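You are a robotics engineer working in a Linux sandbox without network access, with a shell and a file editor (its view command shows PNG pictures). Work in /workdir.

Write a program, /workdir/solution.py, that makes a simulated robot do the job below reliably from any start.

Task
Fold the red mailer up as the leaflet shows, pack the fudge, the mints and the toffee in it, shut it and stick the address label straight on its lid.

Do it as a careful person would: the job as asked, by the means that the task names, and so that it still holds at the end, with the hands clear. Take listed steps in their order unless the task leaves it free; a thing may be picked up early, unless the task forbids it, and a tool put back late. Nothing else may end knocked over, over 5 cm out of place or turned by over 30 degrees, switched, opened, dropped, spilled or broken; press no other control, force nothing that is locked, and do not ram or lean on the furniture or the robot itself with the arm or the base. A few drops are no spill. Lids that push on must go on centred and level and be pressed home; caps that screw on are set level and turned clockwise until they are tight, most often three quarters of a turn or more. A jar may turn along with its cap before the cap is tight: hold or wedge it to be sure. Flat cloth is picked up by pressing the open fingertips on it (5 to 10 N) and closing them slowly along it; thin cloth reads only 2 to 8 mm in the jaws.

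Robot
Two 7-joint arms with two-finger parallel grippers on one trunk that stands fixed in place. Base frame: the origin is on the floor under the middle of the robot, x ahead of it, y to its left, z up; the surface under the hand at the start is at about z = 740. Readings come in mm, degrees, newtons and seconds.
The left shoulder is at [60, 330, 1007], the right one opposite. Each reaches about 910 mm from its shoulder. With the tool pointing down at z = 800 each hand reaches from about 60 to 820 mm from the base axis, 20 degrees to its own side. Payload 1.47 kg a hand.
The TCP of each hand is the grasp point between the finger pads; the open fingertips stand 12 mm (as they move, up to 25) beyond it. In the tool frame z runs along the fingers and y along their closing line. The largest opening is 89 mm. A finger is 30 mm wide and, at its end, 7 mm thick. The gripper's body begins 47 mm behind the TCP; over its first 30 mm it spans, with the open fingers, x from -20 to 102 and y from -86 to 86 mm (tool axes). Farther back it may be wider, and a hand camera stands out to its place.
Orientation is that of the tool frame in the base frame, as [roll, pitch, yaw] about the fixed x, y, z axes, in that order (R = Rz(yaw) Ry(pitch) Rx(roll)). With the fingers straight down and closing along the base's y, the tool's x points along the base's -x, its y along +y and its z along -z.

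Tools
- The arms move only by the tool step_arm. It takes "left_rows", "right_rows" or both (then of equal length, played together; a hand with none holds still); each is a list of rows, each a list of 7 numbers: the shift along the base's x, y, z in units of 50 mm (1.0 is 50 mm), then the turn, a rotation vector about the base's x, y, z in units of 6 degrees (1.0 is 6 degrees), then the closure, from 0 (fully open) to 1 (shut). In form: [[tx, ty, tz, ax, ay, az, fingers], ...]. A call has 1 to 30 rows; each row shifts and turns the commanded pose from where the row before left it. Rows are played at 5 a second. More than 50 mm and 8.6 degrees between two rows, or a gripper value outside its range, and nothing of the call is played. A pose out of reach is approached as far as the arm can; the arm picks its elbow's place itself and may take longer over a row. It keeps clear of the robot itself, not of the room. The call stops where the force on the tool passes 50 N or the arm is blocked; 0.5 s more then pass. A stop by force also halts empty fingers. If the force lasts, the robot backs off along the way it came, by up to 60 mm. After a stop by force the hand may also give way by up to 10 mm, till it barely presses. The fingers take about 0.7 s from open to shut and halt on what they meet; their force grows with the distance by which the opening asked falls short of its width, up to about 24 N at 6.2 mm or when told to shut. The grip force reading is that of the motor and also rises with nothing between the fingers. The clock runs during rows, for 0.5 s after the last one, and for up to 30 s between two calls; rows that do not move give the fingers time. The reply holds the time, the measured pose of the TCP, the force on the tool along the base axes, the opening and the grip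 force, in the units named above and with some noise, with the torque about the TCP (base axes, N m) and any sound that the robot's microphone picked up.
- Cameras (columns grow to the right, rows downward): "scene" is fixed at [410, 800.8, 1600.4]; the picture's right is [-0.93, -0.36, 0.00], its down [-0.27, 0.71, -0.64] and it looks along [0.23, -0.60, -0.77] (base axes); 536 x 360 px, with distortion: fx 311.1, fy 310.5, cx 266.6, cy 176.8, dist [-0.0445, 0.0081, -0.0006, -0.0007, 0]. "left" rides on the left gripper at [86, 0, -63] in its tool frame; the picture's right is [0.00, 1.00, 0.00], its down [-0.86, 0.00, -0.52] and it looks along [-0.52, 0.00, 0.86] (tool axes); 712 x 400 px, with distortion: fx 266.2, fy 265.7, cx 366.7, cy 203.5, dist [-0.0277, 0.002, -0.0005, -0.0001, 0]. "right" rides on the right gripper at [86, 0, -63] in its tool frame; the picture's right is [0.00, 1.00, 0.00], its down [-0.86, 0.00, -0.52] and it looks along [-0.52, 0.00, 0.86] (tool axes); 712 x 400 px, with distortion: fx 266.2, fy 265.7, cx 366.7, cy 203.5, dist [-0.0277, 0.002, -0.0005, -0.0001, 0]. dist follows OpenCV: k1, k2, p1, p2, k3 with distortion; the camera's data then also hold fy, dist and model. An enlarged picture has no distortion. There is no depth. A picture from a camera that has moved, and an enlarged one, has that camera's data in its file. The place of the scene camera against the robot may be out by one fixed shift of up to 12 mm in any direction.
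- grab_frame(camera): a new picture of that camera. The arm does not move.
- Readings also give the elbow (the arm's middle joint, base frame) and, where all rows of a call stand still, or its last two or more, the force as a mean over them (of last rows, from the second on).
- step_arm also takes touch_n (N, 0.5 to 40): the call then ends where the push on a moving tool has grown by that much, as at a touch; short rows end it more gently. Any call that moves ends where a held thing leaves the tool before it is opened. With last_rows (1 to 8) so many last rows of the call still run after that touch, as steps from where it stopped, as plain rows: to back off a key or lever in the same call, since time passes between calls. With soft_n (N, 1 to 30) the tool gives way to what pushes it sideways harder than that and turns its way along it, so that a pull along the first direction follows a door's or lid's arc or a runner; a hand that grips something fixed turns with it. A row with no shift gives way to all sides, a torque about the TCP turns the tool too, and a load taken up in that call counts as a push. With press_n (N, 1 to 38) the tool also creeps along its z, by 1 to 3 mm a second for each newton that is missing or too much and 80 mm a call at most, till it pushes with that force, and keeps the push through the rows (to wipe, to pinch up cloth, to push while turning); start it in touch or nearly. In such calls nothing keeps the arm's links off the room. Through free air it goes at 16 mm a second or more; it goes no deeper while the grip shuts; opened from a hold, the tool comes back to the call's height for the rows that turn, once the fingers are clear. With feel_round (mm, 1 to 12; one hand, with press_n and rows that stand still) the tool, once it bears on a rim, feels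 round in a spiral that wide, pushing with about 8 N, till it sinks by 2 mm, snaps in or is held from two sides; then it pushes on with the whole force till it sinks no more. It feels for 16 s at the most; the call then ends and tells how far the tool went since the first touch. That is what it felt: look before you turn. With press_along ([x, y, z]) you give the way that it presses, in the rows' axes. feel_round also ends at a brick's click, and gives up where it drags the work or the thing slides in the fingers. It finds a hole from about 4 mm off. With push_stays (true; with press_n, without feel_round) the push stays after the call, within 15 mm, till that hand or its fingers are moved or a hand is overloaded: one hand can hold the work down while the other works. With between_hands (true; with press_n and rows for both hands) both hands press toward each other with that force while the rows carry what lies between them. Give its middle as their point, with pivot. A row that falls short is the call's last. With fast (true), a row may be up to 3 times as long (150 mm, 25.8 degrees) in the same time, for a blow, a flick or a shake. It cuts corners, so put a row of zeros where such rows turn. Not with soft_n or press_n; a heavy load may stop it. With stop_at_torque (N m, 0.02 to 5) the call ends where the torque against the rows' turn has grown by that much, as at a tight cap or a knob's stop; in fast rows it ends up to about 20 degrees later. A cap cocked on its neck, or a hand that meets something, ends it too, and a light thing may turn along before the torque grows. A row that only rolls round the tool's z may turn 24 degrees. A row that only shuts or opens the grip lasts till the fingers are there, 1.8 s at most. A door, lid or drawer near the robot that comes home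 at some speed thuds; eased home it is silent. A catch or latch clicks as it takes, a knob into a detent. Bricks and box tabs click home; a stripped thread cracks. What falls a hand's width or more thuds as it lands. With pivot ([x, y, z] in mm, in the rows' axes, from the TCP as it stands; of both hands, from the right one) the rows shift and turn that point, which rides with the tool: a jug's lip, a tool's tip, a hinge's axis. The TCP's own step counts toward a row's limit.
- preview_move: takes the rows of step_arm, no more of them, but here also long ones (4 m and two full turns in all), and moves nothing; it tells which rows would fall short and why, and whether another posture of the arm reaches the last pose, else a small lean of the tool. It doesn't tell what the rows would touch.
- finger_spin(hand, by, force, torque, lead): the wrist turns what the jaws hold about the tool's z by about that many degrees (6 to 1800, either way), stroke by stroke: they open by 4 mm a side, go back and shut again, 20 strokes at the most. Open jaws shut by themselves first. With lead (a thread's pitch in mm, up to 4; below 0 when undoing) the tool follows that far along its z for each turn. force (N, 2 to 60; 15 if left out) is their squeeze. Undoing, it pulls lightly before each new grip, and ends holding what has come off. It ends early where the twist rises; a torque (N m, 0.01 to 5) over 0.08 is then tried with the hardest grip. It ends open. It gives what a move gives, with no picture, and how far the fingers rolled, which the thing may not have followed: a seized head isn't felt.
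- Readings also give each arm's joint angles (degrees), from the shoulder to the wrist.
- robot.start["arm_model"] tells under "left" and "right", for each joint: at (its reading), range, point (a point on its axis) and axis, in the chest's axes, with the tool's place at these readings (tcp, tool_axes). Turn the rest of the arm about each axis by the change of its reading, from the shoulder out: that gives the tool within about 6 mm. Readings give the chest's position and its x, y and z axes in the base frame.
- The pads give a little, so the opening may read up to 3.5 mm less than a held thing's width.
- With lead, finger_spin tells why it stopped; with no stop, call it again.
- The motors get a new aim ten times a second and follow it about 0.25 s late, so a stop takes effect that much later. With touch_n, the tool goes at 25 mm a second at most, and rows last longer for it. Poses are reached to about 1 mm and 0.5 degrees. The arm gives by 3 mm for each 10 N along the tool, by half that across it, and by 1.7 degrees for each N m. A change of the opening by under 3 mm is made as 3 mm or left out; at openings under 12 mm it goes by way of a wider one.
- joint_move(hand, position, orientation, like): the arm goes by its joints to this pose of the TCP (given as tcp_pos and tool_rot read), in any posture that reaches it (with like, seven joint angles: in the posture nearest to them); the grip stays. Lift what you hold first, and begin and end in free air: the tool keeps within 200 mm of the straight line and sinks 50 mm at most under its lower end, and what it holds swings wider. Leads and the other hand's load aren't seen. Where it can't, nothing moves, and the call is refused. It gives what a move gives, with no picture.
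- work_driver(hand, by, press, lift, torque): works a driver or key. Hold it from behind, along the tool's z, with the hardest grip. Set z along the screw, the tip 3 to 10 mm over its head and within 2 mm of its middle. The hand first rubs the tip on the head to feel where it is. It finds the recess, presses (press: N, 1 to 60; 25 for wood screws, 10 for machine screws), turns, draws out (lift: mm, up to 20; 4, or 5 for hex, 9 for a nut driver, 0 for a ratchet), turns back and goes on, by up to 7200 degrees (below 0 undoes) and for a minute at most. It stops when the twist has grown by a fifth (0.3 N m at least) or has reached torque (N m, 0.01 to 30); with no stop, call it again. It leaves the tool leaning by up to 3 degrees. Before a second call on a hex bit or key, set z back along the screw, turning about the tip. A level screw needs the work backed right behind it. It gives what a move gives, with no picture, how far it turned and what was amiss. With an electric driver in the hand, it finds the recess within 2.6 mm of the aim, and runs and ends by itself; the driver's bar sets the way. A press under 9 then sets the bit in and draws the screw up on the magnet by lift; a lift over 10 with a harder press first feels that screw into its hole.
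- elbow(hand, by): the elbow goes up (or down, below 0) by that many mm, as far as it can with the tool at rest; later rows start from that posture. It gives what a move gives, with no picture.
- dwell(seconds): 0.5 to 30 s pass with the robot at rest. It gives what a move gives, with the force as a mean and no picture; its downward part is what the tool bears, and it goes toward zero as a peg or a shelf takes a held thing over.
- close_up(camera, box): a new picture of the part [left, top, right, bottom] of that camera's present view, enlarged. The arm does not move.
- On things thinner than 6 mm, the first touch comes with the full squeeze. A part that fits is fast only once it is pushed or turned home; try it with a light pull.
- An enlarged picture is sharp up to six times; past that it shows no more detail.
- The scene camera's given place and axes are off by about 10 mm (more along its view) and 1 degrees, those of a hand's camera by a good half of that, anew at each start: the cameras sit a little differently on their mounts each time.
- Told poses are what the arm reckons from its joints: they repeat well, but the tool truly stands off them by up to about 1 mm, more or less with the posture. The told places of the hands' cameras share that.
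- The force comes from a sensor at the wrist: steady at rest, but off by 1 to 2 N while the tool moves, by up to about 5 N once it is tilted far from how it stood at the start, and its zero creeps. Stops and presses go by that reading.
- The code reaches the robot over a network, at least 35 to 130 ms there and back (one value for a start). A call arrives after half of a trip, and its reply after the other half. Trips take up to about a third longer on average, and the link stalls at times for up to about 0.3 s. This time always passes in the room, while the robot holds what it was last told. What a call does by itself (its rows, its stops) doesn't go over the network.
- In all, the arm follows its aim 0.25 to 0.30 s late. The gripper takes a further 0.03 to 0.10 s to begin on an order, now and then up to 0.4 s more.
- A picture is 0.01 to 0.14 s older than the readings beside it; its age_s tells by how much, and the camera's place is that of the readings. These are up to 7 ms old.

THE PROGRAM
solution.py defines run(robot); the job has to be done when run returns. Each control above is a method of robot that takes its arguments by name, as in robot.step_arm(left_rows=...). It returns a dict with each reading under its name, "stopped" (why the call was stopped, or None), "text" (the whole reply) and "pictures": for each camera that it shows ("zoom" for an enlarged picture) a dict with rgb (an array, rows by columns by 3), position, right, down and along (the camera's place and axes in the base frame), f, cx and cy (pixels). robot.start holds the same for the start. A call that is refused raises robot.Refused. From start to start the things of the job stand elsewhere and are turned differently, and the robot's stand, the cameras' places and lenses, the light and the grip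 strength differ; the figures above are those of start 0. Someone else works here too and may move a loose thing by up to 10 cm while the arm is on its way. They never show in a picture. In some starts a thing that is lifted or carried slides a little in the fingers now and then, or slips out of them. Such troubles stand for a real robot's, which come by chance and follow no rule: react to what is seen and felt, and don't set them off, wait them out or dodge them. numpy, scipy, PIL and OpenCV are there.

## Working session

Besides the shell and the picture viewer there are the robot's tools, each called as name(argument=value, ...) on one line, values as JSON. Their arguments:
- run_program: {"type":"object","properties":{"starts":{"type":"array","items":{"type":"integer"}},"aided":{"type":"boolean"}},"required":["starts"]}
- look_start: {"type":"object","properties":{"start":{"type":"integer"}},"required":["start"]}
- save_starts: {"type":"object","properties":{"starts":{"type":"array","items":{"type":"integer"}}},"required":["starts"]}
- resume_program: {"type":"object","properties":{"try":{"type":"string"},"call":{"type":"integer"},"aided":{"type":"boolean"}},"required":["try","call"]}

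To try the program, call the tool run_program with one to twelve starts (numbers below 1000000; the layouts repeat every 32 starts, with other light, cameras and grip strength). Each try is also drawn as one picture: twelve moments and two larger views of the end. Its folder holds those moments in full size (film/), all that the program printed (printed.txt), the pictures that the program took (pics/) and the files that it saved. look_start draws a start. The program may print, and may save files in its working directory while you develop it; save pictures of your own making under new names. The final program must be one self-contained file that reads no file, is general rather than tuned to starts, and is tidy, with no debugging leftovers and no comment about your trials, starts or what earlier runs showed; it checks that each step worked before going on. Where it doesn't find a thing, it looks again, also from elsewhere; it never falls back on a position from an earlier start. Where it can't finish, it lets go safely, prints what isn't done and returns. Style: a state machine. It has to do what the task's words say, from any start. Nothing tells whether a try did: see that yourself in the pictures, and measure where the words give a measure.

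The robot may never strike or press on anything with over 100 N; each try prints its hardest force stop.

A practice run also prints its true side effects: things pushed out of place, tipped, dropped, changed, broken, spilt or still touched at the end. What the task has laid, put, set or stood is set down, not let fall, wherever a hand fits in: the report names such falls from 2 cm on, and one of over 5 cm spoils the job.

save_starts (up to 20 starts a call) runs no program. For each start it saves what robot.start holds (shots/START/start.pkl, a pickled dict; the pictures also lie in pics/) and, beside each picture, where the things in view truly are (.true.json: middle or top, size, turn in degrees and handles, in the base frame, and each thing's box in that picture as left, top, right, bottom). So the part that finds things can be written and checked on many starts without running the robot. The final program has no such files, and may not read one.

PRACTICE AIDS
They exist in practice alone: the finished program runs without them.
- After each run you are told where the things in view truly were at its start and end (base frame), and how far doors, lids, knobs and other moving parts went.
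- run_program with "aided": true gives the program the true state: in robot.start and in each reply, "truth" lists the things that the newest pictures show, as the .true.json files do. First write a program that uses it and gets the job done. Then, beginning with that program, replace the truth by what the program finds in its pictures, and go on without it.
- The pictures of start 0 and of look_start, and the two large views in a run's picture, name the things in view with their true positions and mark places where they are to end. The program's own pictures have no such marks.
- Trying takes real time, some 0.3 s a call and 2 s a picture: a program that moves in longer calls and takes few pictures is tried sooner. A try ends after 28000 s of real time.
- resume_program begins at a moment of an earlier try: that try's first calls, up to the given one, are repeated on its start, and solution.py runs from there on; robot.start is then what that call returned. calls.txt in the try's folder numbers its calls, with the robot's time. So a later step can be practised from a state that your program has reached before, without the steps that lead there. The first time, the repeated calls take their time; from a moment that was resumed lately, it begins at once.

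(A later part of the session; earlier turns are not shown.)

```bash
cd /workdir && sed -n 330,388p src/g_job.py; cat src/a_base.py src/b_motion.py
```

```text
                return self.lift_lid if self.box["back"] < 35 else self.decide
            shift, angle = self.frame.offset(goal)
            short = short + 1 if shift < 15 and angle < 8 else 0
            aim = part_way(self.frame, goal, ramp(short, [1, 3], [1, 2]))
            route = drag_route(self.box, aim, self.edge, self.fixed(), self.loose())
            frames = [frame for frame in frames_along(route, 30, 6) if self.frame.offset(frame)[1] <= 62]
            turned = wrap(frames[-1].yaw - self.frame.yaw)
            across = 0 if angle <= 45 else wrap(-90 - turned / 2 - self.frame.yaw)
            grips = [Frame(*frame.world([0, -12, 0])[:2], frame.yaw + across) for frame in frames]
            ways = {hand: [grip.place(DRAGGER, SIDE[hand]) for grip in grips] for hand in HANDS}
            self.hands.bring(ways, 100)
            self.drag(ways, 7)
            self.box.update(x=frames[-1].x, y=frames[-1].y, yaw=frames[-1].yaw)
        raise Trouble("the blank doesn't come to its place")

    # ---- front and back wall

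    def raise_back(self):
        return self.clear_table if self.box["back"] < 35 else self.crease_back

    def lift_lid(self):
        """One hand tips the blank over the table's edge, so that the other gets under the lid and raises it."""
        hands, edge = self.hands, self.edge_v()
        level = seesaw(edge, 0)
        aside = shifted(level, 60, 0, 130)._replace(axes=tool(90))
        hand = self.worker(UNDER_LID + LID_ARC[:5], [shifted(level, z=60), seesaw(edge, 27)])
        holder = OTHER[hand]
        self.unsure = [either("back", 0, 70)]
        self.start(holder, [aside, shifted(level, z=60), shifted(level, z=8)], [seesaw(edge, 27)])
        self.start(hand, UNDER_LID[:1], UNDER_LID + BACK_WALL_DOWN)
        self.follow(holder, [level], step=3, wait=1)
        self.follow(holder, [seesaw(edge, tilt) for tilt in (9, 18, 27)], twist=3, wait=2)
        self.follow(hand, UNDER_LID[1:], step=15)
        self.follow(holder, [seesaw(edge, tilt) for tilt in (18, 9, 0, -3)], twist=3, wait=1)
        hands.press(holder, 16, stay=True)
        self.follow(hand, LID_ARC[:5], step=12, wait=1)
        self.follow(hand, LID_ARC[3::-1] + [BESIDE_LID], step=20)
        hands.move({holder: [hands.by(holder, z=60), self.of(holder, aside)]})
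        return self.check

    def crease_back(self):
        """The back wall is folded far over, so that it springs back to upright."""
        behind = swung(LID_ARC[0], np.array([0, 59, 0]), turn(x=self.box["back"] - 48))._replace(axes=LIFTER)
        way = [shifted(behind, 105), behind] + [pose for pose in BACK_WALL_DOWN[1:] if pose.tip[1] < behind.tip[1]]
        hand = self.worker(way + BACK_WALL_FREE, ON_SIDE_PANEL)
        self.unsure = [wall_settings("back")]
        self.start(OTHER[hand], ON_SIDE_PANEL)
        self.hands.press(OTHER[hand], 22, stay=True)
        self.start(hand, way[:1], way + BACK_WALL_FREE)
        self.follow(hand, way[1:-1], step=15)
        self.follow(hand, way[-1:], step=8)
        self.overfold(hand, 1, 135, 158)
        self.follow(hand, BACK_WALL_FREE, step=15)
        return self.check

    def raise_front(self):
        overhangs = -95 < self.edge_v() < -54 and self.frame.offset(self.places[0])[1] < 10
        return self.crease_front if overhangs or self.box["front"] > 30 else self.place_blank

"""Fold a roll-end mailer, pack three sweets in it, shut it and label it.

Lengths are in mm and angles in degrees. The mailer has a frame of its own: u runs along its
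length, v from the front wall to the back wall and z up from the table. Hand paths are written
for the right hand in that frame and are mirrored for the left one.
"""
import math
import re
from collections import Counter, namedtuple

import cv2
import numpy as np
from scipy.spatial.transform import Rotation

TABLE = 740.0
OPEN = 88.7
LEFT, RIGHT = HANDS = ("left", "right")
SIDE = {LEFT: -1, RIGHT: 1}
OTHER = {LEFT: RIGHT, RIGHT: LEFT}

Pose = namedtuple("Pose", "tip axes gap")


class Trouble(Exception):
    """A step did not go as planned."""


# ------------------------------------------------------------------ geometry

def sind(angle):
    return math.sin(math.radians(angle))


def cosd(angle):
    return math.cos(math.radians(angle))


def wrap(angle, period=360):
    return (angle + period / 2) % period - period / 2


def ramp(x, xs, ys):
    return float(np.interp(x, xs, ys))


def turn(x=0.0, y=0.0, z=0.0):
    """The rotation with this rotation vector."""
    return cv2.Rodrigues(np.radians([x, y, z]))[0]


def turn_vector(rotation):
    return np.degrees(Rotation.from_matrix(rotation).as_rotvec())


def tool(camera, out=0.0, back=0.0):
    """Fingers down, the camera on the side at angle `camera`, the wrist leaning to +u and +v."""
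    return turn(-back, out, 0) @ turn(z=camera) @ np.diag([1.0, -1, -1])


def at(u, v, z, axes, gap=0.0):
    """A pose, given by the point midway between the fingertips."""
    return Pose(np.array([u, v, z], float), axes, gap)


def shifted(pose, u=0.0, v=0.0, z=0.0, gap=None):
    return Pose(pose.tip + [u, v, z], pose.axes, pose.gap if gap is None else gap)


def swung(pose, centre, rotation):
    return Pose(centre + rotation @ (pose.tip - centre), rotation @ pose.axes, pose.gap)


def finger_reach(gap):
    """How far the fingertips stand beyond the TCP."""
    return 55 * math.sqrt(1 - ((gap - 18) / 110) ** 2) - 30.55


def tcp_of(pose):
    return pose.tip - pose.axes[:, 2] * finger_reach(pose.gap)


def lean_and_spin(axes):
    """The tool's axes as a spin about the vertical followed by a lean."""
    x, y, z = -axes[:, 2]
    lean = np.array([-y, x, 0]) * math.degrees(math.atan2(math.hypot(x, y), z)) / max(math.hypot(x, y), 1e-9)
    camera = turn(*-lean) @ axes[:, 0]
    return lean, math.degrees(math.atan2(camera[1], camera[0]))


def steps_needed(a, b, step, twist):
    (lean_a, spin_a), (lean_b, spin_b) = lean_and_spin(a.axes), lean_and_spin(b.axes)
    angle = max(np.linalg.norm(turn_vector(b.axes @ a.axes.T)),
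                1.1 * math.hypot(np.linalg.norm(lean_b - lean_a), wrap(spin_b - spin_a)))
    length = max(np.linalg.norm(b.tip - a.tip), np.linalg.norm(tcp_of(b) - tcp_of(a)))
    return max(1, math.ceil(max(length / step, angle / twist) - 1e-3))


def between(a, b, count):
    """`count` even steps from pose a to pose b."""
    (lean_a, spin_a), (lean_b, spin_b) = lean_and_spin(a.axes), lean_and_spin(b.axes)
    return [Pose(a.tip + (b.tip - a.tip) * t,
                 turn(*(lean_a + (lean_b - lean_a) * t)) @ tool(spin_a + wrap(spin_b - spin_a) * t),
                 a.gap + (b.gap - a.gap) * t) for t in np.arange(1, count + 1) / count]


def densely(poses, step=30, twist=8):
    dense = [poses[0]]
    for pose in poses[1:]:
        dense += between(dense[-1], pose, steps_needed(dense[-1], pose, step, twist))
    return dense


class Frame:
    """A place and heading on the table."""

    def __init__(self, x, y, yaw):
        self.x, self.y, self.yaw = float(x), float(y), wrap(float(yaw))
        self.origin, self.axes = np.array([x, y, TABLE], float), turn(z=yaw)

    def world(self, points):
        return self.origin + np.asarray(points, float) @ self.axes.T

    def local(self, points):
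        return (np.asarray(points, float) - self.origin) @ self.axes

    def place(self, poses, side=1):
        """Poses of this frame in the base frame; side -1 mirrors them in u."""
        if not isinstance(poses, Pose):
            return [self.place(pose, side) for pose in poses]
        axes = self.axes @ np.diag([side, 1.0, 1])
        return Pose(self.origin + axes @ poses.tip, axes @ poses.axes @ np.diag([1.0, side, 1]), poses.gap)

    def offset(self, other):
        """How far the other frame is shifted and turned from this one."""
        return math.hypot(other.x - self.x, other.y - self.y), abs(wrap(other.yaw - self.yaw))


ROOM = Frame(0, 0, -90)


# ------------------------------------------------------------------ arms

class Arm:
    """Kinematics of one arm, worked out for many postures at once."""

    def __init__(self, start, hand):
        model, chest = start["arm_model"][hand], np.array(start["chest position"])
        self.side = SIDE[hand]
        self.zero = np.array(model["at"])
        self.low, self.high = np.array(model["range"], float).T
        self.points = np.array(model["point"]) + chest
        self.axes = np.array(model["axis"]) / np.linalg.norm(model["axis"], axis=1)[:, None]
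        self.cross = np.array([np.cross(np.eye(3), axis) for axis in self.axes])
        self.tcp, self.tool = np.array(model["tcp"]) + chest, np.array(model["tool_axes"]).T

    def forward(self, joints):
        """TCP, tool axes, joint points and joint axes of each posture."""
        angles = np.radians(joints - self.zero)[..., None, None]
        turns = np.eye(3) + np.sin(angles) * self.cross + (1 - np.cos(angles)) * (self.cross @ self.cross)
        rotation, shift = np.tile(np.eye(3), (len(joints), 1, 1)), np.zeros((len(joints), 3))
        points, axes = [], []
        for k, (point, axis) in enumerate(zip(self.points, self.axes)):
            points.append(rotation @ point + shift)
            axes.append(rotation @ axis)
            rotation = rotation @ turns[:, k]
            shift = points[-1] - rotation @ point
        return rotation @ self.tcp + shift, rotation @ self.tool, np.stack(points, 1), np.stack(axes, 1)

    def step(self, joints, pose, pull=None):
        """The smallest joint step towards a pose, as the arm's own controller takes it."""
        tcp, axes, points, joint_axes = self.forward(joints)
        jacobian = np.concatenate([np.cross(joint_axes, tcp[:, None] - points), 200 * joint_axes], 2)
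        error = np.hstack([tcp_of(pose) - tcp,
                           200 * Rotation.from_matrix(pose.axes @ axes.transpose(0, 2, 1)).as_rotvec()])
        rows = jacobian.transpose(0, 2, 1)
        inverse = jacobian @ np.linalg.inv(rows @ jacobian + 25 * np.eye(6))
        change = np.degrees(inverse @ error[..., None])
        if pull is not None:
            change += (np.eye(7) - inverse @ rows) @ pull[..., None]
        change = change[..., 0] / np.maximum(1, np.abs(change).max(1) / 15)
        return np.clip(joints + change, self.low, self.high), np.linalg.norm(error, axis=1), points

    def postures(self, pose):
        """Postures for a pose, with the elbow from upright to far out and the hand rolled either way."""
        likes = np.array([[20 - 0.9 * swing, -10 + 0.3 * swing, swing, 120, 0, 60, roll]
                          for swing in (-150, -125, -105, -85, -60, -30, 0, 25) for roll in (-110, 110)], float)
        joints = likes
        for k in range(45):
            joints, _, _ = self.step(joints, pose, 0.3 * (likes - joints) * [1, 1, 1, 0, 0, 0, 0] if k < 35 else None)
        return joints

    def margins(self, joints, poses):
        """For each posture, how far it keeps from any limit while the tool follows the poses."""
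        worst = np.full(len(joints), 30.0)
        for pose in densely(poses, 35, 7):
            for _ in range(3):
                joints, error, points = self.step(joints, pose)
            elbow = points[:, 3]
            worst = np.min([worst, (joints - self.low).min(1), (self.high - joints).min(1),
                            2 * (175 - joints[:, 3]), joints[:, 3] - 25, 12 + np.abs(joints[:, 5]), 40 - 30 * error,
                            (-self.side * elbow[:, 1] - 110) / 3, (elbow[:, 2] - TABLE - 170) / 3], 0)
        return worst


def home_pose(hand, like, spin=0):
    """A pose in free air on the hand's own side, spun about as the given one."""
    return Pose(np.array([390, -260 * SIDE[hand], TABLE + 320]), tool(lean_and_spin(like.axes)[1] + spin), like.gap)


def over(start, end, high):
    """The way up to this height above the table, across and down again."""
    return [shifted(pose, z=max(0, TABLE + high - pose.tip[2])) for pose in (start, end)] + [end]


class Hands:
    """Moves both hands through poses and keeps track of what was commanded."""

    def __init__(self, robot):
        self.robot, self.reading = robot, robot.start
        self.arms = {hand: Arm(robot.start, hand) for hand in HANDS}
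        self.aim = {hand: self.measured(hand) for hand in HANDS}
        self.heard = ""

    def gap(self, hand):
        return min(OPEN, max(0.0, self.reading[hand + "_finger_gap"]))

    def force(self, hand):
        return np.array(self.reading.get(hand + "_mean force", self.reading[hand + "_force"]), float)

    def joints(self, hand):
        return np.array([self.reading[hand + "_joint angles"]], float)

    def measured(self, hand, gap=None):
        axes = Rotation.from_euler("xyz", self.reading[hand + "_tool_rot"], degrees=True).as_matrix()
        gap = self.gap(hand) if gap is None else gap
        return Pose(np.array(self.reading[hand + "_tcp_pos"]) + axes[:, 2] * finger_reach(gap), axes, gap)

    def shortfall(self):
        """By how many mm or degrees the last move missed a pose that was out of reach."""
        misses = re.findall(r"short by ([\d.]+) mm and ([\d.]+) deg", self.reading["text"])
        return max((float(miss) for pair in misses for miss in pair), default=0.0)

    def resync(self, hand):
        """Take the aim from the readings, allowing for how the arm gives under load."""
        pose = self.measured(hand, self.aim[hand].gap)
        load = pose.axes.T @ self.force(hand)
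        give = pose.axes @ (load * [0.15, 0.15, 0.33]) if np.linalg.norm(load) > 2.5 else 0
        self.aim[hand] = pose._replace(tip=pose.tip - give)

    def move(self, ways, step=45, twist=8.4, wait=0, carrying=False, exact=True, **options):
        """Take each hand through its poses, in step with the other.

        True if a touch, or the loss of what is carried, ended the move early.
        """
        ways = {hand: [way] if isinstance(way, Pose) else list(way) for hand, way in ways.items()}
        length = max(map(len, ways.values())) + wait
        ways = {hand: way + way[-1:] * (length - len(way)) for hand, way in ways.items()}
        while any(ways.values()):
            paths = {hand: [self.aim[hand]] for hand in ways}
            for poses in zip(*ways.values()):
                legs = [(path[-1], pose) for path, pose in zip(paths.values(), poses)]
                count = max(steps_needed(*leg, step, twist) for leg in legs)
                for path, leg in zip(paths.values(), legs):
                    path += between(*leg, count)
            done, touched = self.play({hand: path[1:31] for hand, path in paths.items()}, options)
            if exact and self.shortfall() > 4:
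                raise Trouble("a pose is out of reach")
            if touched or carrying and "left the tool" in self.reading["text"]:
                return True
            ways = {hand: path[done + 1:] for hand, path in paths.items()}
        return False

    def play(self, paths, options):
        """One call of step_arm. Tells how many of the poses are behind it and whether a touch ended it."""
        rows = {hand + "_rows": [[*((tcp_of(b) - tcp_of(a)) / 50).tolist(),
                                  *(turn_vector(b.axes @ a.axes.T) / 6).tolist(),
                                  min(1.0, max(0.0, 1 - float(b.gap) / OPEN))]
                                 for a, b in zip([self.aim[hand]] + path, path)] for hand, path in paths.items()}
        self.reading = self.robot.step_arm(**rows, **options)
        text, stopped = self.reading["text"], self.reading["stopped"]
        self.heard += " ".join(re.findall(r"heard: (.*)", text))
        row = re.search(r"stopped in row (\d+)", text)
        done = int(row.group(1)) - 1 if row else len(next(iter(paths.values())))
        for hand, path in paths.items():
            self.aim[hand] = path[min(done, len(path) - 1)]
            if stopped or self.shortfall() or "press_n" in options:
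                self.resync(hand)
        if not stopped or "left the tool" in text:
            return done, False
        if "touch_n" in options:
            return done, True
        raise Trouble("an arm was stopped: " + str(stopped))

    def by(self, hand, x=0.0, y=0.0, z=0.0, gap=None):
        return shifted(self.aim[hand], x, y, z, gap)

    def jaws(self, hand, gap, wait=1):
        self.move({hand: self.by(hand, gap=gap)}, wait=wait)

    def press(self, hand, force, stay=False, rows=6):
        """Push straight down; with `stay` the push lasts until that hand moves again."""
        self.move({hand: self.aim[hand]}, wait=rows, press_n=force, press_along=[0, 0, -1],
                  **({"push_stays": True} if stay else {}))

    def ease(self, hand, poses):
        """How far the arm keeps from its limits along the poses, in the posture that suits them best."""
        arm, home = self.arms[hand], home_pose(hand, poses[0])
        return arm.margins(arm.postures(home), [home] + over(home, poses[0], 130) + poses).max()

    def bring(self, plans, high=130):
        """Lift each hand to this height and take it to the first of its poses, in a posture fit for them all."""
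        ways = {}
        for hand, poses in plans.items():
            arm, way = self.arms[hand], over(self.aim[hand], poses[0], high)
            margin = arm.margins(self.joints(hand), [self.aim[hand]] + way + poses)[0]
            if margin < 8:
                home = home_pose(hand, poses[0])._replace(gap=self.aim[hand].gap)
                joints = arm.postures(home)
                margins = arm.margins(joints, [home] + over(home, poses[0], high) + poses)
                if margins.max() > margin + 2:
                    out = max(([way[0], home_pose(hand, self.aim[hand], spin)] for spin in (0, 35, -35)),
                              key=lambda out: min(8, arm.margins(self.joints(hand), out)[0]))
                    self.move({hand: out}, exact=False)
                    self.repose(hand, home, joints[margins.argmax()])
                    way = over(home, poses[0], high)
            ways[hand] = way
        self.move(ways, wait=1, exact=False)
        if self.shortfall():
            self.move({hand: way[-1] for hand, way in ways.items()}, wait=1)
        for hand in ways:
            self.resync(hand)

    def repose(self, hand, pose, joints):
        self.reading = self.robot.joint_move(
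            hand=hand, position=tcp_of(pose).tolist(), like=joints.tolist(),
            orientation=Rotation.from_matrix(pose.axes).as_euler("xyz", degrees=True).tolist())
        self.aim[hand] = pose
        self.resync(hand)
        if self.reading["stopped"]:
            raise Trouble("an arm was stopped: " + str(self.reading["stopped"]))
```

```bash
cd /workdir && cat src/c_model.py src/d_sight.py
```

```text
# ------------------------------------------------------------------ shapes of the things

CARD = 2.7
SWEETS = {"fudge": np.array([90, 50, 19]), "mints": np.array([75, 48, 18]), "toffee": np.array([90, 48, 19])}
LABEL, LABEL_HEIGHT, STAND = (64, 92), 70.0, np.array([92, 104, 72])

Face = namedtuple("Face", "rim skin")


def outline(corners, mirrored=True):
    """Points a few mm apart round a polygon; of a mirrored one only a half is given."""
    corners = np.array(corners + ([(-a, b) for a, b in corners[::-1]] if mirrored else []), float)
    return np.vstack([np.linspace(a, b, max(1, int(np.linalg.norm(b - a) / 6)), endpoint=False)
                      for a, b in zip(corners, np.roll(corners, -1, 0))])


# Each panel's outline is given along its crease and away from it.
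OUTLINES = {
    "base": outline([(103.2, -59), (103.2, 59)]),
    "front": outline([(99.8, 0), (99.8, 57.8), (11.5, 57.8), (8, 51), (3, 47.8)]),
    "back": outline([(99.8, 0), (99.8, 58.3)]),
    "lid": outline([(91.5, 0), (91.5, 114.3)]),
    "flap": outline([(87, 0), (87, 33), (83, 43), (75, 49.5), (66, 51.5)]),
    "ear": outline([(3, 0), (56, 0), (53.5, 31), (40, 54.7), (3, 54.7)], False),
    "wing": outline([(1.5, 0), (8, 16), (17, 26.5), (27.5, 35.3), (52, 48.7), (91, 48.7), (108, 0)], False),
    "outer": outline([(60, 0), (60, 58)]),
    "top": outline([(56.5, 0), (56.5, 6.8)]),
    "inner": outline([(55.8, 0), (53, 56.3)]),
}
CREASES = ["front", "back", "lid", "flap"] + [f"{hand} {part}" for hand in HANDS for part in (
    "front ear", "back ear", "wing", "outer", "top", "inner")]
LATCHED = (90.0, 86.0, 94.0)


def side_wall(hand, outer, top, inner):
    return {f"{hand} outer": outer, f"{hand} top": top, f"{hand} inner": inner}


def frame_of(state):
    return Frame(state["x"], state["y"], state["yaw"])


def mailer_faces(state):
    """The mailer's panels, for its place and the angles of its creases."""
    frame, faces = frame_of(state), []
    length, depth, up = frame.axes.T

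    def panel(crease, kind, origin, along, away, normal):
        c, s = cosd(state.get(crease, 0)), sind(state.get(crease, 0))
        away, normal = c * away + s * normal, c * normal - s * away
        faces.append(Face(origin + OUTLINES[kind] @ [along, away], normal * CARD / 2))
        return origin, away, normal

    middle = frame.origin + up * CARD / 2
    panel("base", "base", middle, length, depth, up)
    front = panel("front", "front", middle - 59 * depth, length, -depth, up)
    back = panel("back", "back", middle + 59 * depth, length, depth, up)
    lid = panel("lid", "lid", back[0] + 58.3 * back[1], length, *back[1:])
    panel("flap", "flap", lid[0] + 114.3 * lid[1], length, *lid[1:])
    for hand in HANDS:
        out = SIDE[hand] * length
        for part, kind, (origin, away, normal), half in (
                ("front ear", "ear", front, 99.8), ("back ear", "ear", back, 99.8), ("wing", "wing", lid, 91.5)):
            panel(f"{hand} {part}", kind, origin + half * out, away, out, normal)
        link = middle, out, up
        for kind, width in (("outer", 103.2), ("top", 58), ("inner", 6.8)):
            link = panel(f"{hand} {kind}", kind, link[0] + width * link[1], depth, *link[1:])
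    return faces


def block_faces(state, size):
    """The faces of a block that stands on the table."""
    frame = frame_of(state)
    low = np.array([(-1, -1, 0), (1, -1, 0), (1, 1, 0), (-1, 1, 0)]) * size / 2
    high = low + [0, 0, size[2]]
    sides = [[low[k - 1], low[k], high[k], high[k - 1]] for k in range(4)]
    return [Face(frame.world(rim), np.zeros(3)) for rim in [high] + sides]


def label_faces(state):
    rim = outline([(LABEL[0] / 2, -LABEL[1] / 2), (LABEL[0] / 2, LABEL[1] / 2)])
    return [Face(frame_of(state).world(np.c_[rim, np.full(len(rim), state["z"])]), np.zeros(3))]


# ------------------------------------------------------------------ sight

# Ranges of hue, saturation and value.
COLOURS = {
    "red": ((-15, 13), (0.38, 1), (0.15, 1)),
    "fudge": ((14, 33), (0.3, 1), (0.15, 0.97)),
    "toffee": ((35, 58), (0.5, 1), (0.35, 1)),
    "mints": ((152, 200), (0.22, 1), (0.2, 1)),
    "table": ((66, 140), (0.11, 0.55), (0.1, 1)),
    "white": ((-90, 270), (0, 0.17), (0.45, 1)),
    "dark": ((-90, 270), (0, 0.4), (0, 0.33)),
    "sunlit": ((57, 140), (0.05, 0.55), (0.9, 1)),
}
REDNESS, WHITENESS = (1, -1, 0), (0, 0, 1)


class View:
    """A picture of a hand's camera. `mount` corrects the camera's told place (mm) and axes (degrees)."""

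    def __init__(self, picture, mount):
        self.picture, self.mount = picture, mount
        self.rgb = np.asarray(picture["rgb"], np.float32)
        self.hsv = cv2.cvtColor(cv2.GaussianBlur(self.rgb, (3, 3), 0.6) / 255, cv2.COLOR_RGB2HSV)
        self.hsv[..., 0] = (self.hsv[..., 0] + 90) % 360 - 90
        self.told = np.array([picture[axis] for axis in ("right", "down", "along")], float).T

    def position(self):
        return np.asarray(self.picture["position"], float) + self.told @ self.mount[:3]

    def project(self, points):
        picture = self.picture
        rays = (points - self.position()) @ (self.told @ turn(*self.mount[3:]))
        x, y = np.clip(np.moveaxis(rays[..., :2] / np.maximum(rays[..., 2:], 1), -1, 0), -2.2, 2.2)
        k1, k2, p1, p2, k3 = picture.get("dist", np.zeros(5))
        r2 = x * x + y * y
        scale = 1 + r2 * (k1 + r2 * (k2 + r2 * k3))
        return np.stack([picture["cx"] + picture["f"] * (x * scale + 2 * p1 * x * y + p2 * (r2 + 2 * x * x)),
                         picture["cy"] + picture.get("fy", picture["f"])
                         * (y * scale + p1 * (r2 + 2 * y * y) + 2 * p2 * x * y)], -1)

    def mask(self, colour):
        low, high = np.array(COLOURS[colour], float).T
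        return cv2.inRange(self.hsv, low, high * 1.001).astype(np.float32) / 255

    def rims(self, faces):
        """The rim of each face in the picture, on the side of the card that the camera sees."""
        position = self.position()
        rims = [face.rim + face.skin * np.sign(face.skin @ (position - face.rim[0])) for face in faces]
        return np.split(self.project(np.vstack(rims)), np.cumsum([len(rim) for rim in rims])[:-1])

    def silhouette(self, rims):
        image = np.zeros(self.rgb.shape[:2], np.uint8)
        for rim in rims:
            cv2.fillPoly(image, [np.int32(rim * 16)], 1, shift=4)
        return image

    def edges(self, faces, colour, tint, reach):
        """Points of the shape's silhouette, their outward normals and the picture's edge next to each."""
        rims = self.rims(faces)
        inside, pixels = self.silhouette(rims).astype(np.float32), np.vstack(rims)
        tangents = np.vstack([np.roll(rim, -1, 0) - np.roll(rim, 1, 0) for rim in rims])
        normals = tangents[:, ::-1] * [1, -1] / np.maximum(np.linalg.norm(tangents, axis=1), 1e-6)[:, None]
        sides = sample(inside, pixels[:, None] + normals[:, None] * np.array([-3, -1.5, 1.5, 3])[:, None], np.nan)
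        outward = sides @ [1, 1, -1, -1]
        chosen = np.flatnonzero(np.abs(outward) > 1.6)
        if not len(chosen):
            return chosen, normals[:0], pixels[:0], np.zeros(0, bool)
        pixels, normals = pixels[chosen], normals[chosen] * np.sign(outward[chosen])[:, None]
        steps = np.arange(-reach - 2, reach + 2.1, 0.5)
        lines = pixels[:, None] + normals[:, None] * steps[:, None]
        level = sample(self.rgb @ np.float32(tint), lines, np.nan)
        within = sample(self.mask(colour), lines)
        drop = np.nan_to_num(level[:, 2:-6] + level[:, 3:-5] - level[:, 5:-3] - level[:, 6:-2])
        steps = steps[4:-4]
        best = (drop * (within[:, :-8] - within[:, 8:] > 0.5) / (1 + (steps / reach) ** 2)).argmax(1)
        near = np.maximum(drop, 0) ** 2 * (np.abs(steps - steps[best, None]) < 1.1)
        found = (drop[np.arange(len(best)), best] > 25) & (best > 0) & (best < len(steps) - 1)
        return chosen, normals, pixels + normals * (near @ steps / (near.sum(1) + 1e-9))[:, None], found


def sample(image, pixels, beyond=0.0):
    return cv2.remap(image, pixels.astype(np.float32), None, cv2.INTER_LINEAR, borderValue=beyond)


def fit_edges(views, faces_of, state, spreads, colour="red", tint=REDNESS, reaches=(10, 6, 4, 3, 3)):
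    """Adjust the named values of a state, each known to about its spread, till the shape's silhouette lies on
    the edges in the views. Also tells how much of the silhouette was met, and how well each value is known."""
    names, spread = list(spreads), np.array(list(spreads.values()), float)
    start = np.array([state[name] for name in names], float)
    values = start.copy()

    def misses(trial):
        faces = faces_of({**state, **dict(zip(names, trial))})
        return np.concatenate([((np.vstack(view.rims(faces))[chosen] - edge) * normals).sum(1)[found]
                               for view, (chosen, normals, edge, found) in zip(views, edges)])

    for reach in reaches:
        edges = [view.edges(faces_of({**state, **dict(zip(names, values))}), colour, tint, reach) for view in views]
        miss = misses(values)
        slopes = np.array([misses(values + 0.05 * unit) - miss for unit in np.eye(len(names))]).T / 0.05
        change = np.zeros(len(names))
        for _ in range(5):
            weighted = slopes.T / (1 + ((miss + slopes @ change) / (0.25 * reach)) ** 2)
            normal = weighted @ slopes + np.diag(4 / spread ** 2)
            change = -np.linalg.solve(normal, weighted @ miss + 4 * (values - start) / spread ** 2)
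        values += change
    met = np.sum(np.abs(misses(values)) < 1.5) / max(30, sum(len(edge[0]) for edge in edges))
    doubt = dict(zip(names, 2 * np.sqrt(np.diag(np.linalg.inv(normal)))))
    return {**state, **dict(zip(names, values))}, met, doubt


class Match:
    """Tells how well a shape covers what has its colour in some views while it leaves the table free."""

    def __init__(self, views, faces_of, colour, against=("table",), otherwise=0.15):
        self.views, self.faces_of = views, faces_of
        self.weights = [(1 + otherwise) * view.mask(colour) - otherwise
                        - (1 - otherwise) * sum(view.mask(other) for other in against) for view in views]

    def __call__(self, state):
        faces = self.faces_of(state)
        return sum(cv2.sumElems(cv2.multiply(weight, view.silhouette(view.rims(faces)), dtype=cv2.CV_32F))[0]
                   for view, weight in zip(self.views, self.weights))

    def share(self, state):
        """The score for each pixel of the shape that is in view, 1 at best."""
        faces = self.faces_of(state)
        return self(state) / max(150, sum(int(view.silhouette(view.rims(faces)).sum()) for view in self.views))

    def climb(self, state, steps, halvings=3, gain=0):
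        """Step the named values up and down, ever more finely, as long as the score grows by the gain."""
        best = self(state)
        for scale in 0.5 ** np.arange(halvings + 1):
            for _ in range(12):
                before = best
                for name, step in steps.items():
                    for trial in ({**state, name: state[name] + sign * step * scale} for sign in (1, -1)):
                        score = self(trial)
                        if score > best + gain * scale:
                            state, best = trial, score
                            break
                if best == before:
                    break
        return state


CELL = 4.0
GRID = np.stack(np.meshgrid(np.arange(180, 1080, CELL), np.arange(-720, 720, CELL), indexing="ij"), -1)


def from_above(views, colours, height=0.0):
    """For each view, a map of where it shows these colours at this height; NaN where it doesn't see."""
    points = np.dstack([GRID, np.full(GRID.shape[:2], TABLE + height)])
    return np.array([sample(sum(view.mask(colour) for colour in colours), view.project(points), np.nan)
                     for view in views])


def agreed(maps):
    """The share of the views of each cell that show the colour there."""
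    return np.nansum(maps, 0) / np.maximum(1, np.isfinite(maps).sum(0))


def blobs(mask):
    """The points of each patch of a map, the largest first."""
    count, labels = cv2.connectedComponents(cv2.morphologyEx(np.uint8(mask), cv2.MORPH_OPEN, np.ones((2, 2))))
    return sorted((GRID[labels == k] for k in range(1, count)), key=len, reverse=True)


def find_blank(views):
    """The flat mailer, from the largest red patch on the table."""
    patches = blobs(agreed(from_above(views, ["red"], CARD)) > 0.45)
    if not patches or len(patches[0]) * CELL ** 2 < 50000:
        return None
    match, flat = Match(views, mailer_faces, "red"), dict.fromkeys(CREASES, 0.0)

    def turned(yaw):
        x, y, _ = Frame(*patches[0].mean(0), yaw).world([0, -62, 0])
        return {**flat, "x": x, "y": y, "yaw": yaw}

    return match.climb(max(map(turned, range(-180, 180, 10)), key=match), {"x": 12, "y": 12, "yaw": 4}, 2)


def fit_mailer(views, state, choices):
    """The mailer near where it was, and how much of its outline the views bear out.

    Each of the choices lists the settings that some creases may have by now.
    """
    match = Match(views, mailer_faces, "red", otherwise=0.7)
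    for step in (16, 4):
        for settings in choices:
            likely = sorted(({**state, **setting} for setting in settings), key=match)[-3:]
            state = max((match.climb(trial, dict.fromkeys(settings[0], 8), 1, 60) for trial in likely), key=match)
        state = match.climb(state, {"x": step, "y": step, "yaw": step / 2.5}, 2)
    changed = [crease for settings in choices for crease in settings[0]]
    spreads = {"x": 8, "y": 8, "yaw": 4, **{crease: 6 if crease in changed else 3 for crease in CREASES}}
    return fit_edges(views, mailer_faces, state, spreads)[:2]


def calibrate(views, mounts, blank):
    """Find how the cameras truly sit on the hands, from views of the flat mailer from several sides."""
    names = [(hand, k) for hand in HANDS for k in range(6)]

    def faces_of(state):
        for hand, k in names:
            mounts[hand][k] = state[hand, k]
        return mailer_faces(state)

    state = {**blank, **{(hand, k): mounts[hand][k] for hand, k in names}}
    spreads = {"x": 20, "y": 20, "yaw": 5, **{(hand, k): 8 if k < 3 else 1 for hand, k in names}}
    state, met, _ = fit_edges(views, faces_of, state, spreads, reaches=(16, 12, 8, 5, 3, 3, 2))
    faces_of(state)
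    return {name: state[name] for name in blank}, met


def find_table_edge(views):
    """The table's near edge as x = a + b y, from views that look back over it."""
    top = agreed(from_above(views, ["table", "sunlit", "red"])).clip(0, 1)
    columns = np.abs(GRID[0, :, 1]) < 330
    rise = np.maximum(0, top[3:] + top[2:-1] - top[1:-2] - top[:-3])[:100, columns]
    xs, ys = GRID[1:101, 0, 0] + CELL / 2, GRID[0, columns, 1]
    lines = np.stack(np.meshgrid(np.arange(xs[0], xs[-1]), np.arange(-0.15, 0.15, 0.004)), -1).reshape(-1, 2)
    rows = (lines[:, :1] + lines[:, 1:] * ys - xs[0]) / CELL
    cells = np.dstack([np.broadcast_to(np.arange(len(ys)), rows.shape), rows])
    scores = sample(rise.astype(np.float32), cells).mean(1)
    return lines[scores.argmax()] if scores.max() > 0.4 else None


def on_table(edge):
    depth = GRID[..., 0] - edge[0] - edge[1] * GRID[..., 1]
    return (depth > 5) & (depth < 640) & (np.abs(GRID[..., 1]) < 600)


def near(state, reach):
    return np.hypot(GRID[..., 0] - state["x"], GRID[..., 1] - state["y"]) < reach


def find_sweet(views, name, where):
    """A sweet, from the patches of its colour in the given part of the table; None if it isn't there."""
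    match = Match(views, lambda state: block_faces(state, SWEETS[name]), name)
    shown = agreed(from_above(views, [name], SWEETS[name][2] - 4))
    found = []
    for patch in blobs((shown > 0.3) & where)[:3]:
        if len(patch) * CELL ** 2 > 600:
            guesses = [dict(zip("xy", patch.mean(0)), yaw=yaw) for yaw in range(0, 180, 20)]
            state = match.climb(max(guesses, key=match), {"x": 6, "y": 6, "yaw": 8})
            if match.share(state) > 0.2 and where[near(state, 12)].mean() > 0.7:
                found.append(state)
    return max(found, key=match, default=None)


def fit_label(views, guess):
    """The label near the guess, with its v pointing away from the robot; None if it isn't there."""
    match = Match(views, label_faces, "white", against=("table", "dark", "red"))
    match.weights = [cv2.morphologyEx(weight, cv2.MORPH_CLOSE, np.ones((5, 5))) for weight in match.weights]
    state = max(({**guess, "yaw": guess["yaw"] + yaw} for yaw in range(0, 180, 20)), key=match)
    state = match.climb(state, {"x": 8, "y": 8, "yaw": 8}, 2)
    state, met, _ = fit_edges(views, label_faces, state, {"x": 8, "y": 8, "yaw": 8, "z": 2}, "white", WHITENESS,
                              (5, 3, 3))
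    state["yaw"] = wrap(state["yaw"] + 90, 180) - 90
    return state if met > 0.35 and match.share(state) > 0.5 else None


def find_label(views, where):
    """The label, which lies on a dark stand."""
    white = agreed(from_above(views, ["white"], LABEL_HEIGHT))
    dark = agreed(from_above(views, ["dark"], 20)) * where
    score = (cv2.blur(white, (15, 15)) - cv2.blur(white, (41, 41))) * np.minimum(0.15, cv2.blur(dark, (31, 31)))
    x, y = GRID.reshape(-1, 2)[(score * where).argmax()]
    return fit_label(views, {"x": x, "y": y, "z": LABEL_HEIGHT, "yaw": -90})


def find_easel(views, blank, where):
    """The corners of the largest patch, other than the mailer, in which hardly a view shows the table."""
    free = np.uint8(agreed(from_above(views, ["table", "sunlit", "mints", "toffee"])) > 0.3)
    for face in mailer_faces(blank):
        cv2.fillPoly(free, [np.int32((face.rim[:, 1::-1] - GRID[0, 0, ::-1]) / CELL + 0.5)], 1)
    patches = blobs(cv2.morphologyEx(np.uint8(where & (free == 0)), cv2.MORPH_OPEN, np.ones((9, 9))))
    if not patches or len(patches[0]) * CELL ** 2 < 20000:
        return None
    return cv2.convexHull(np.float32(patches[0]))[:, 0]
```

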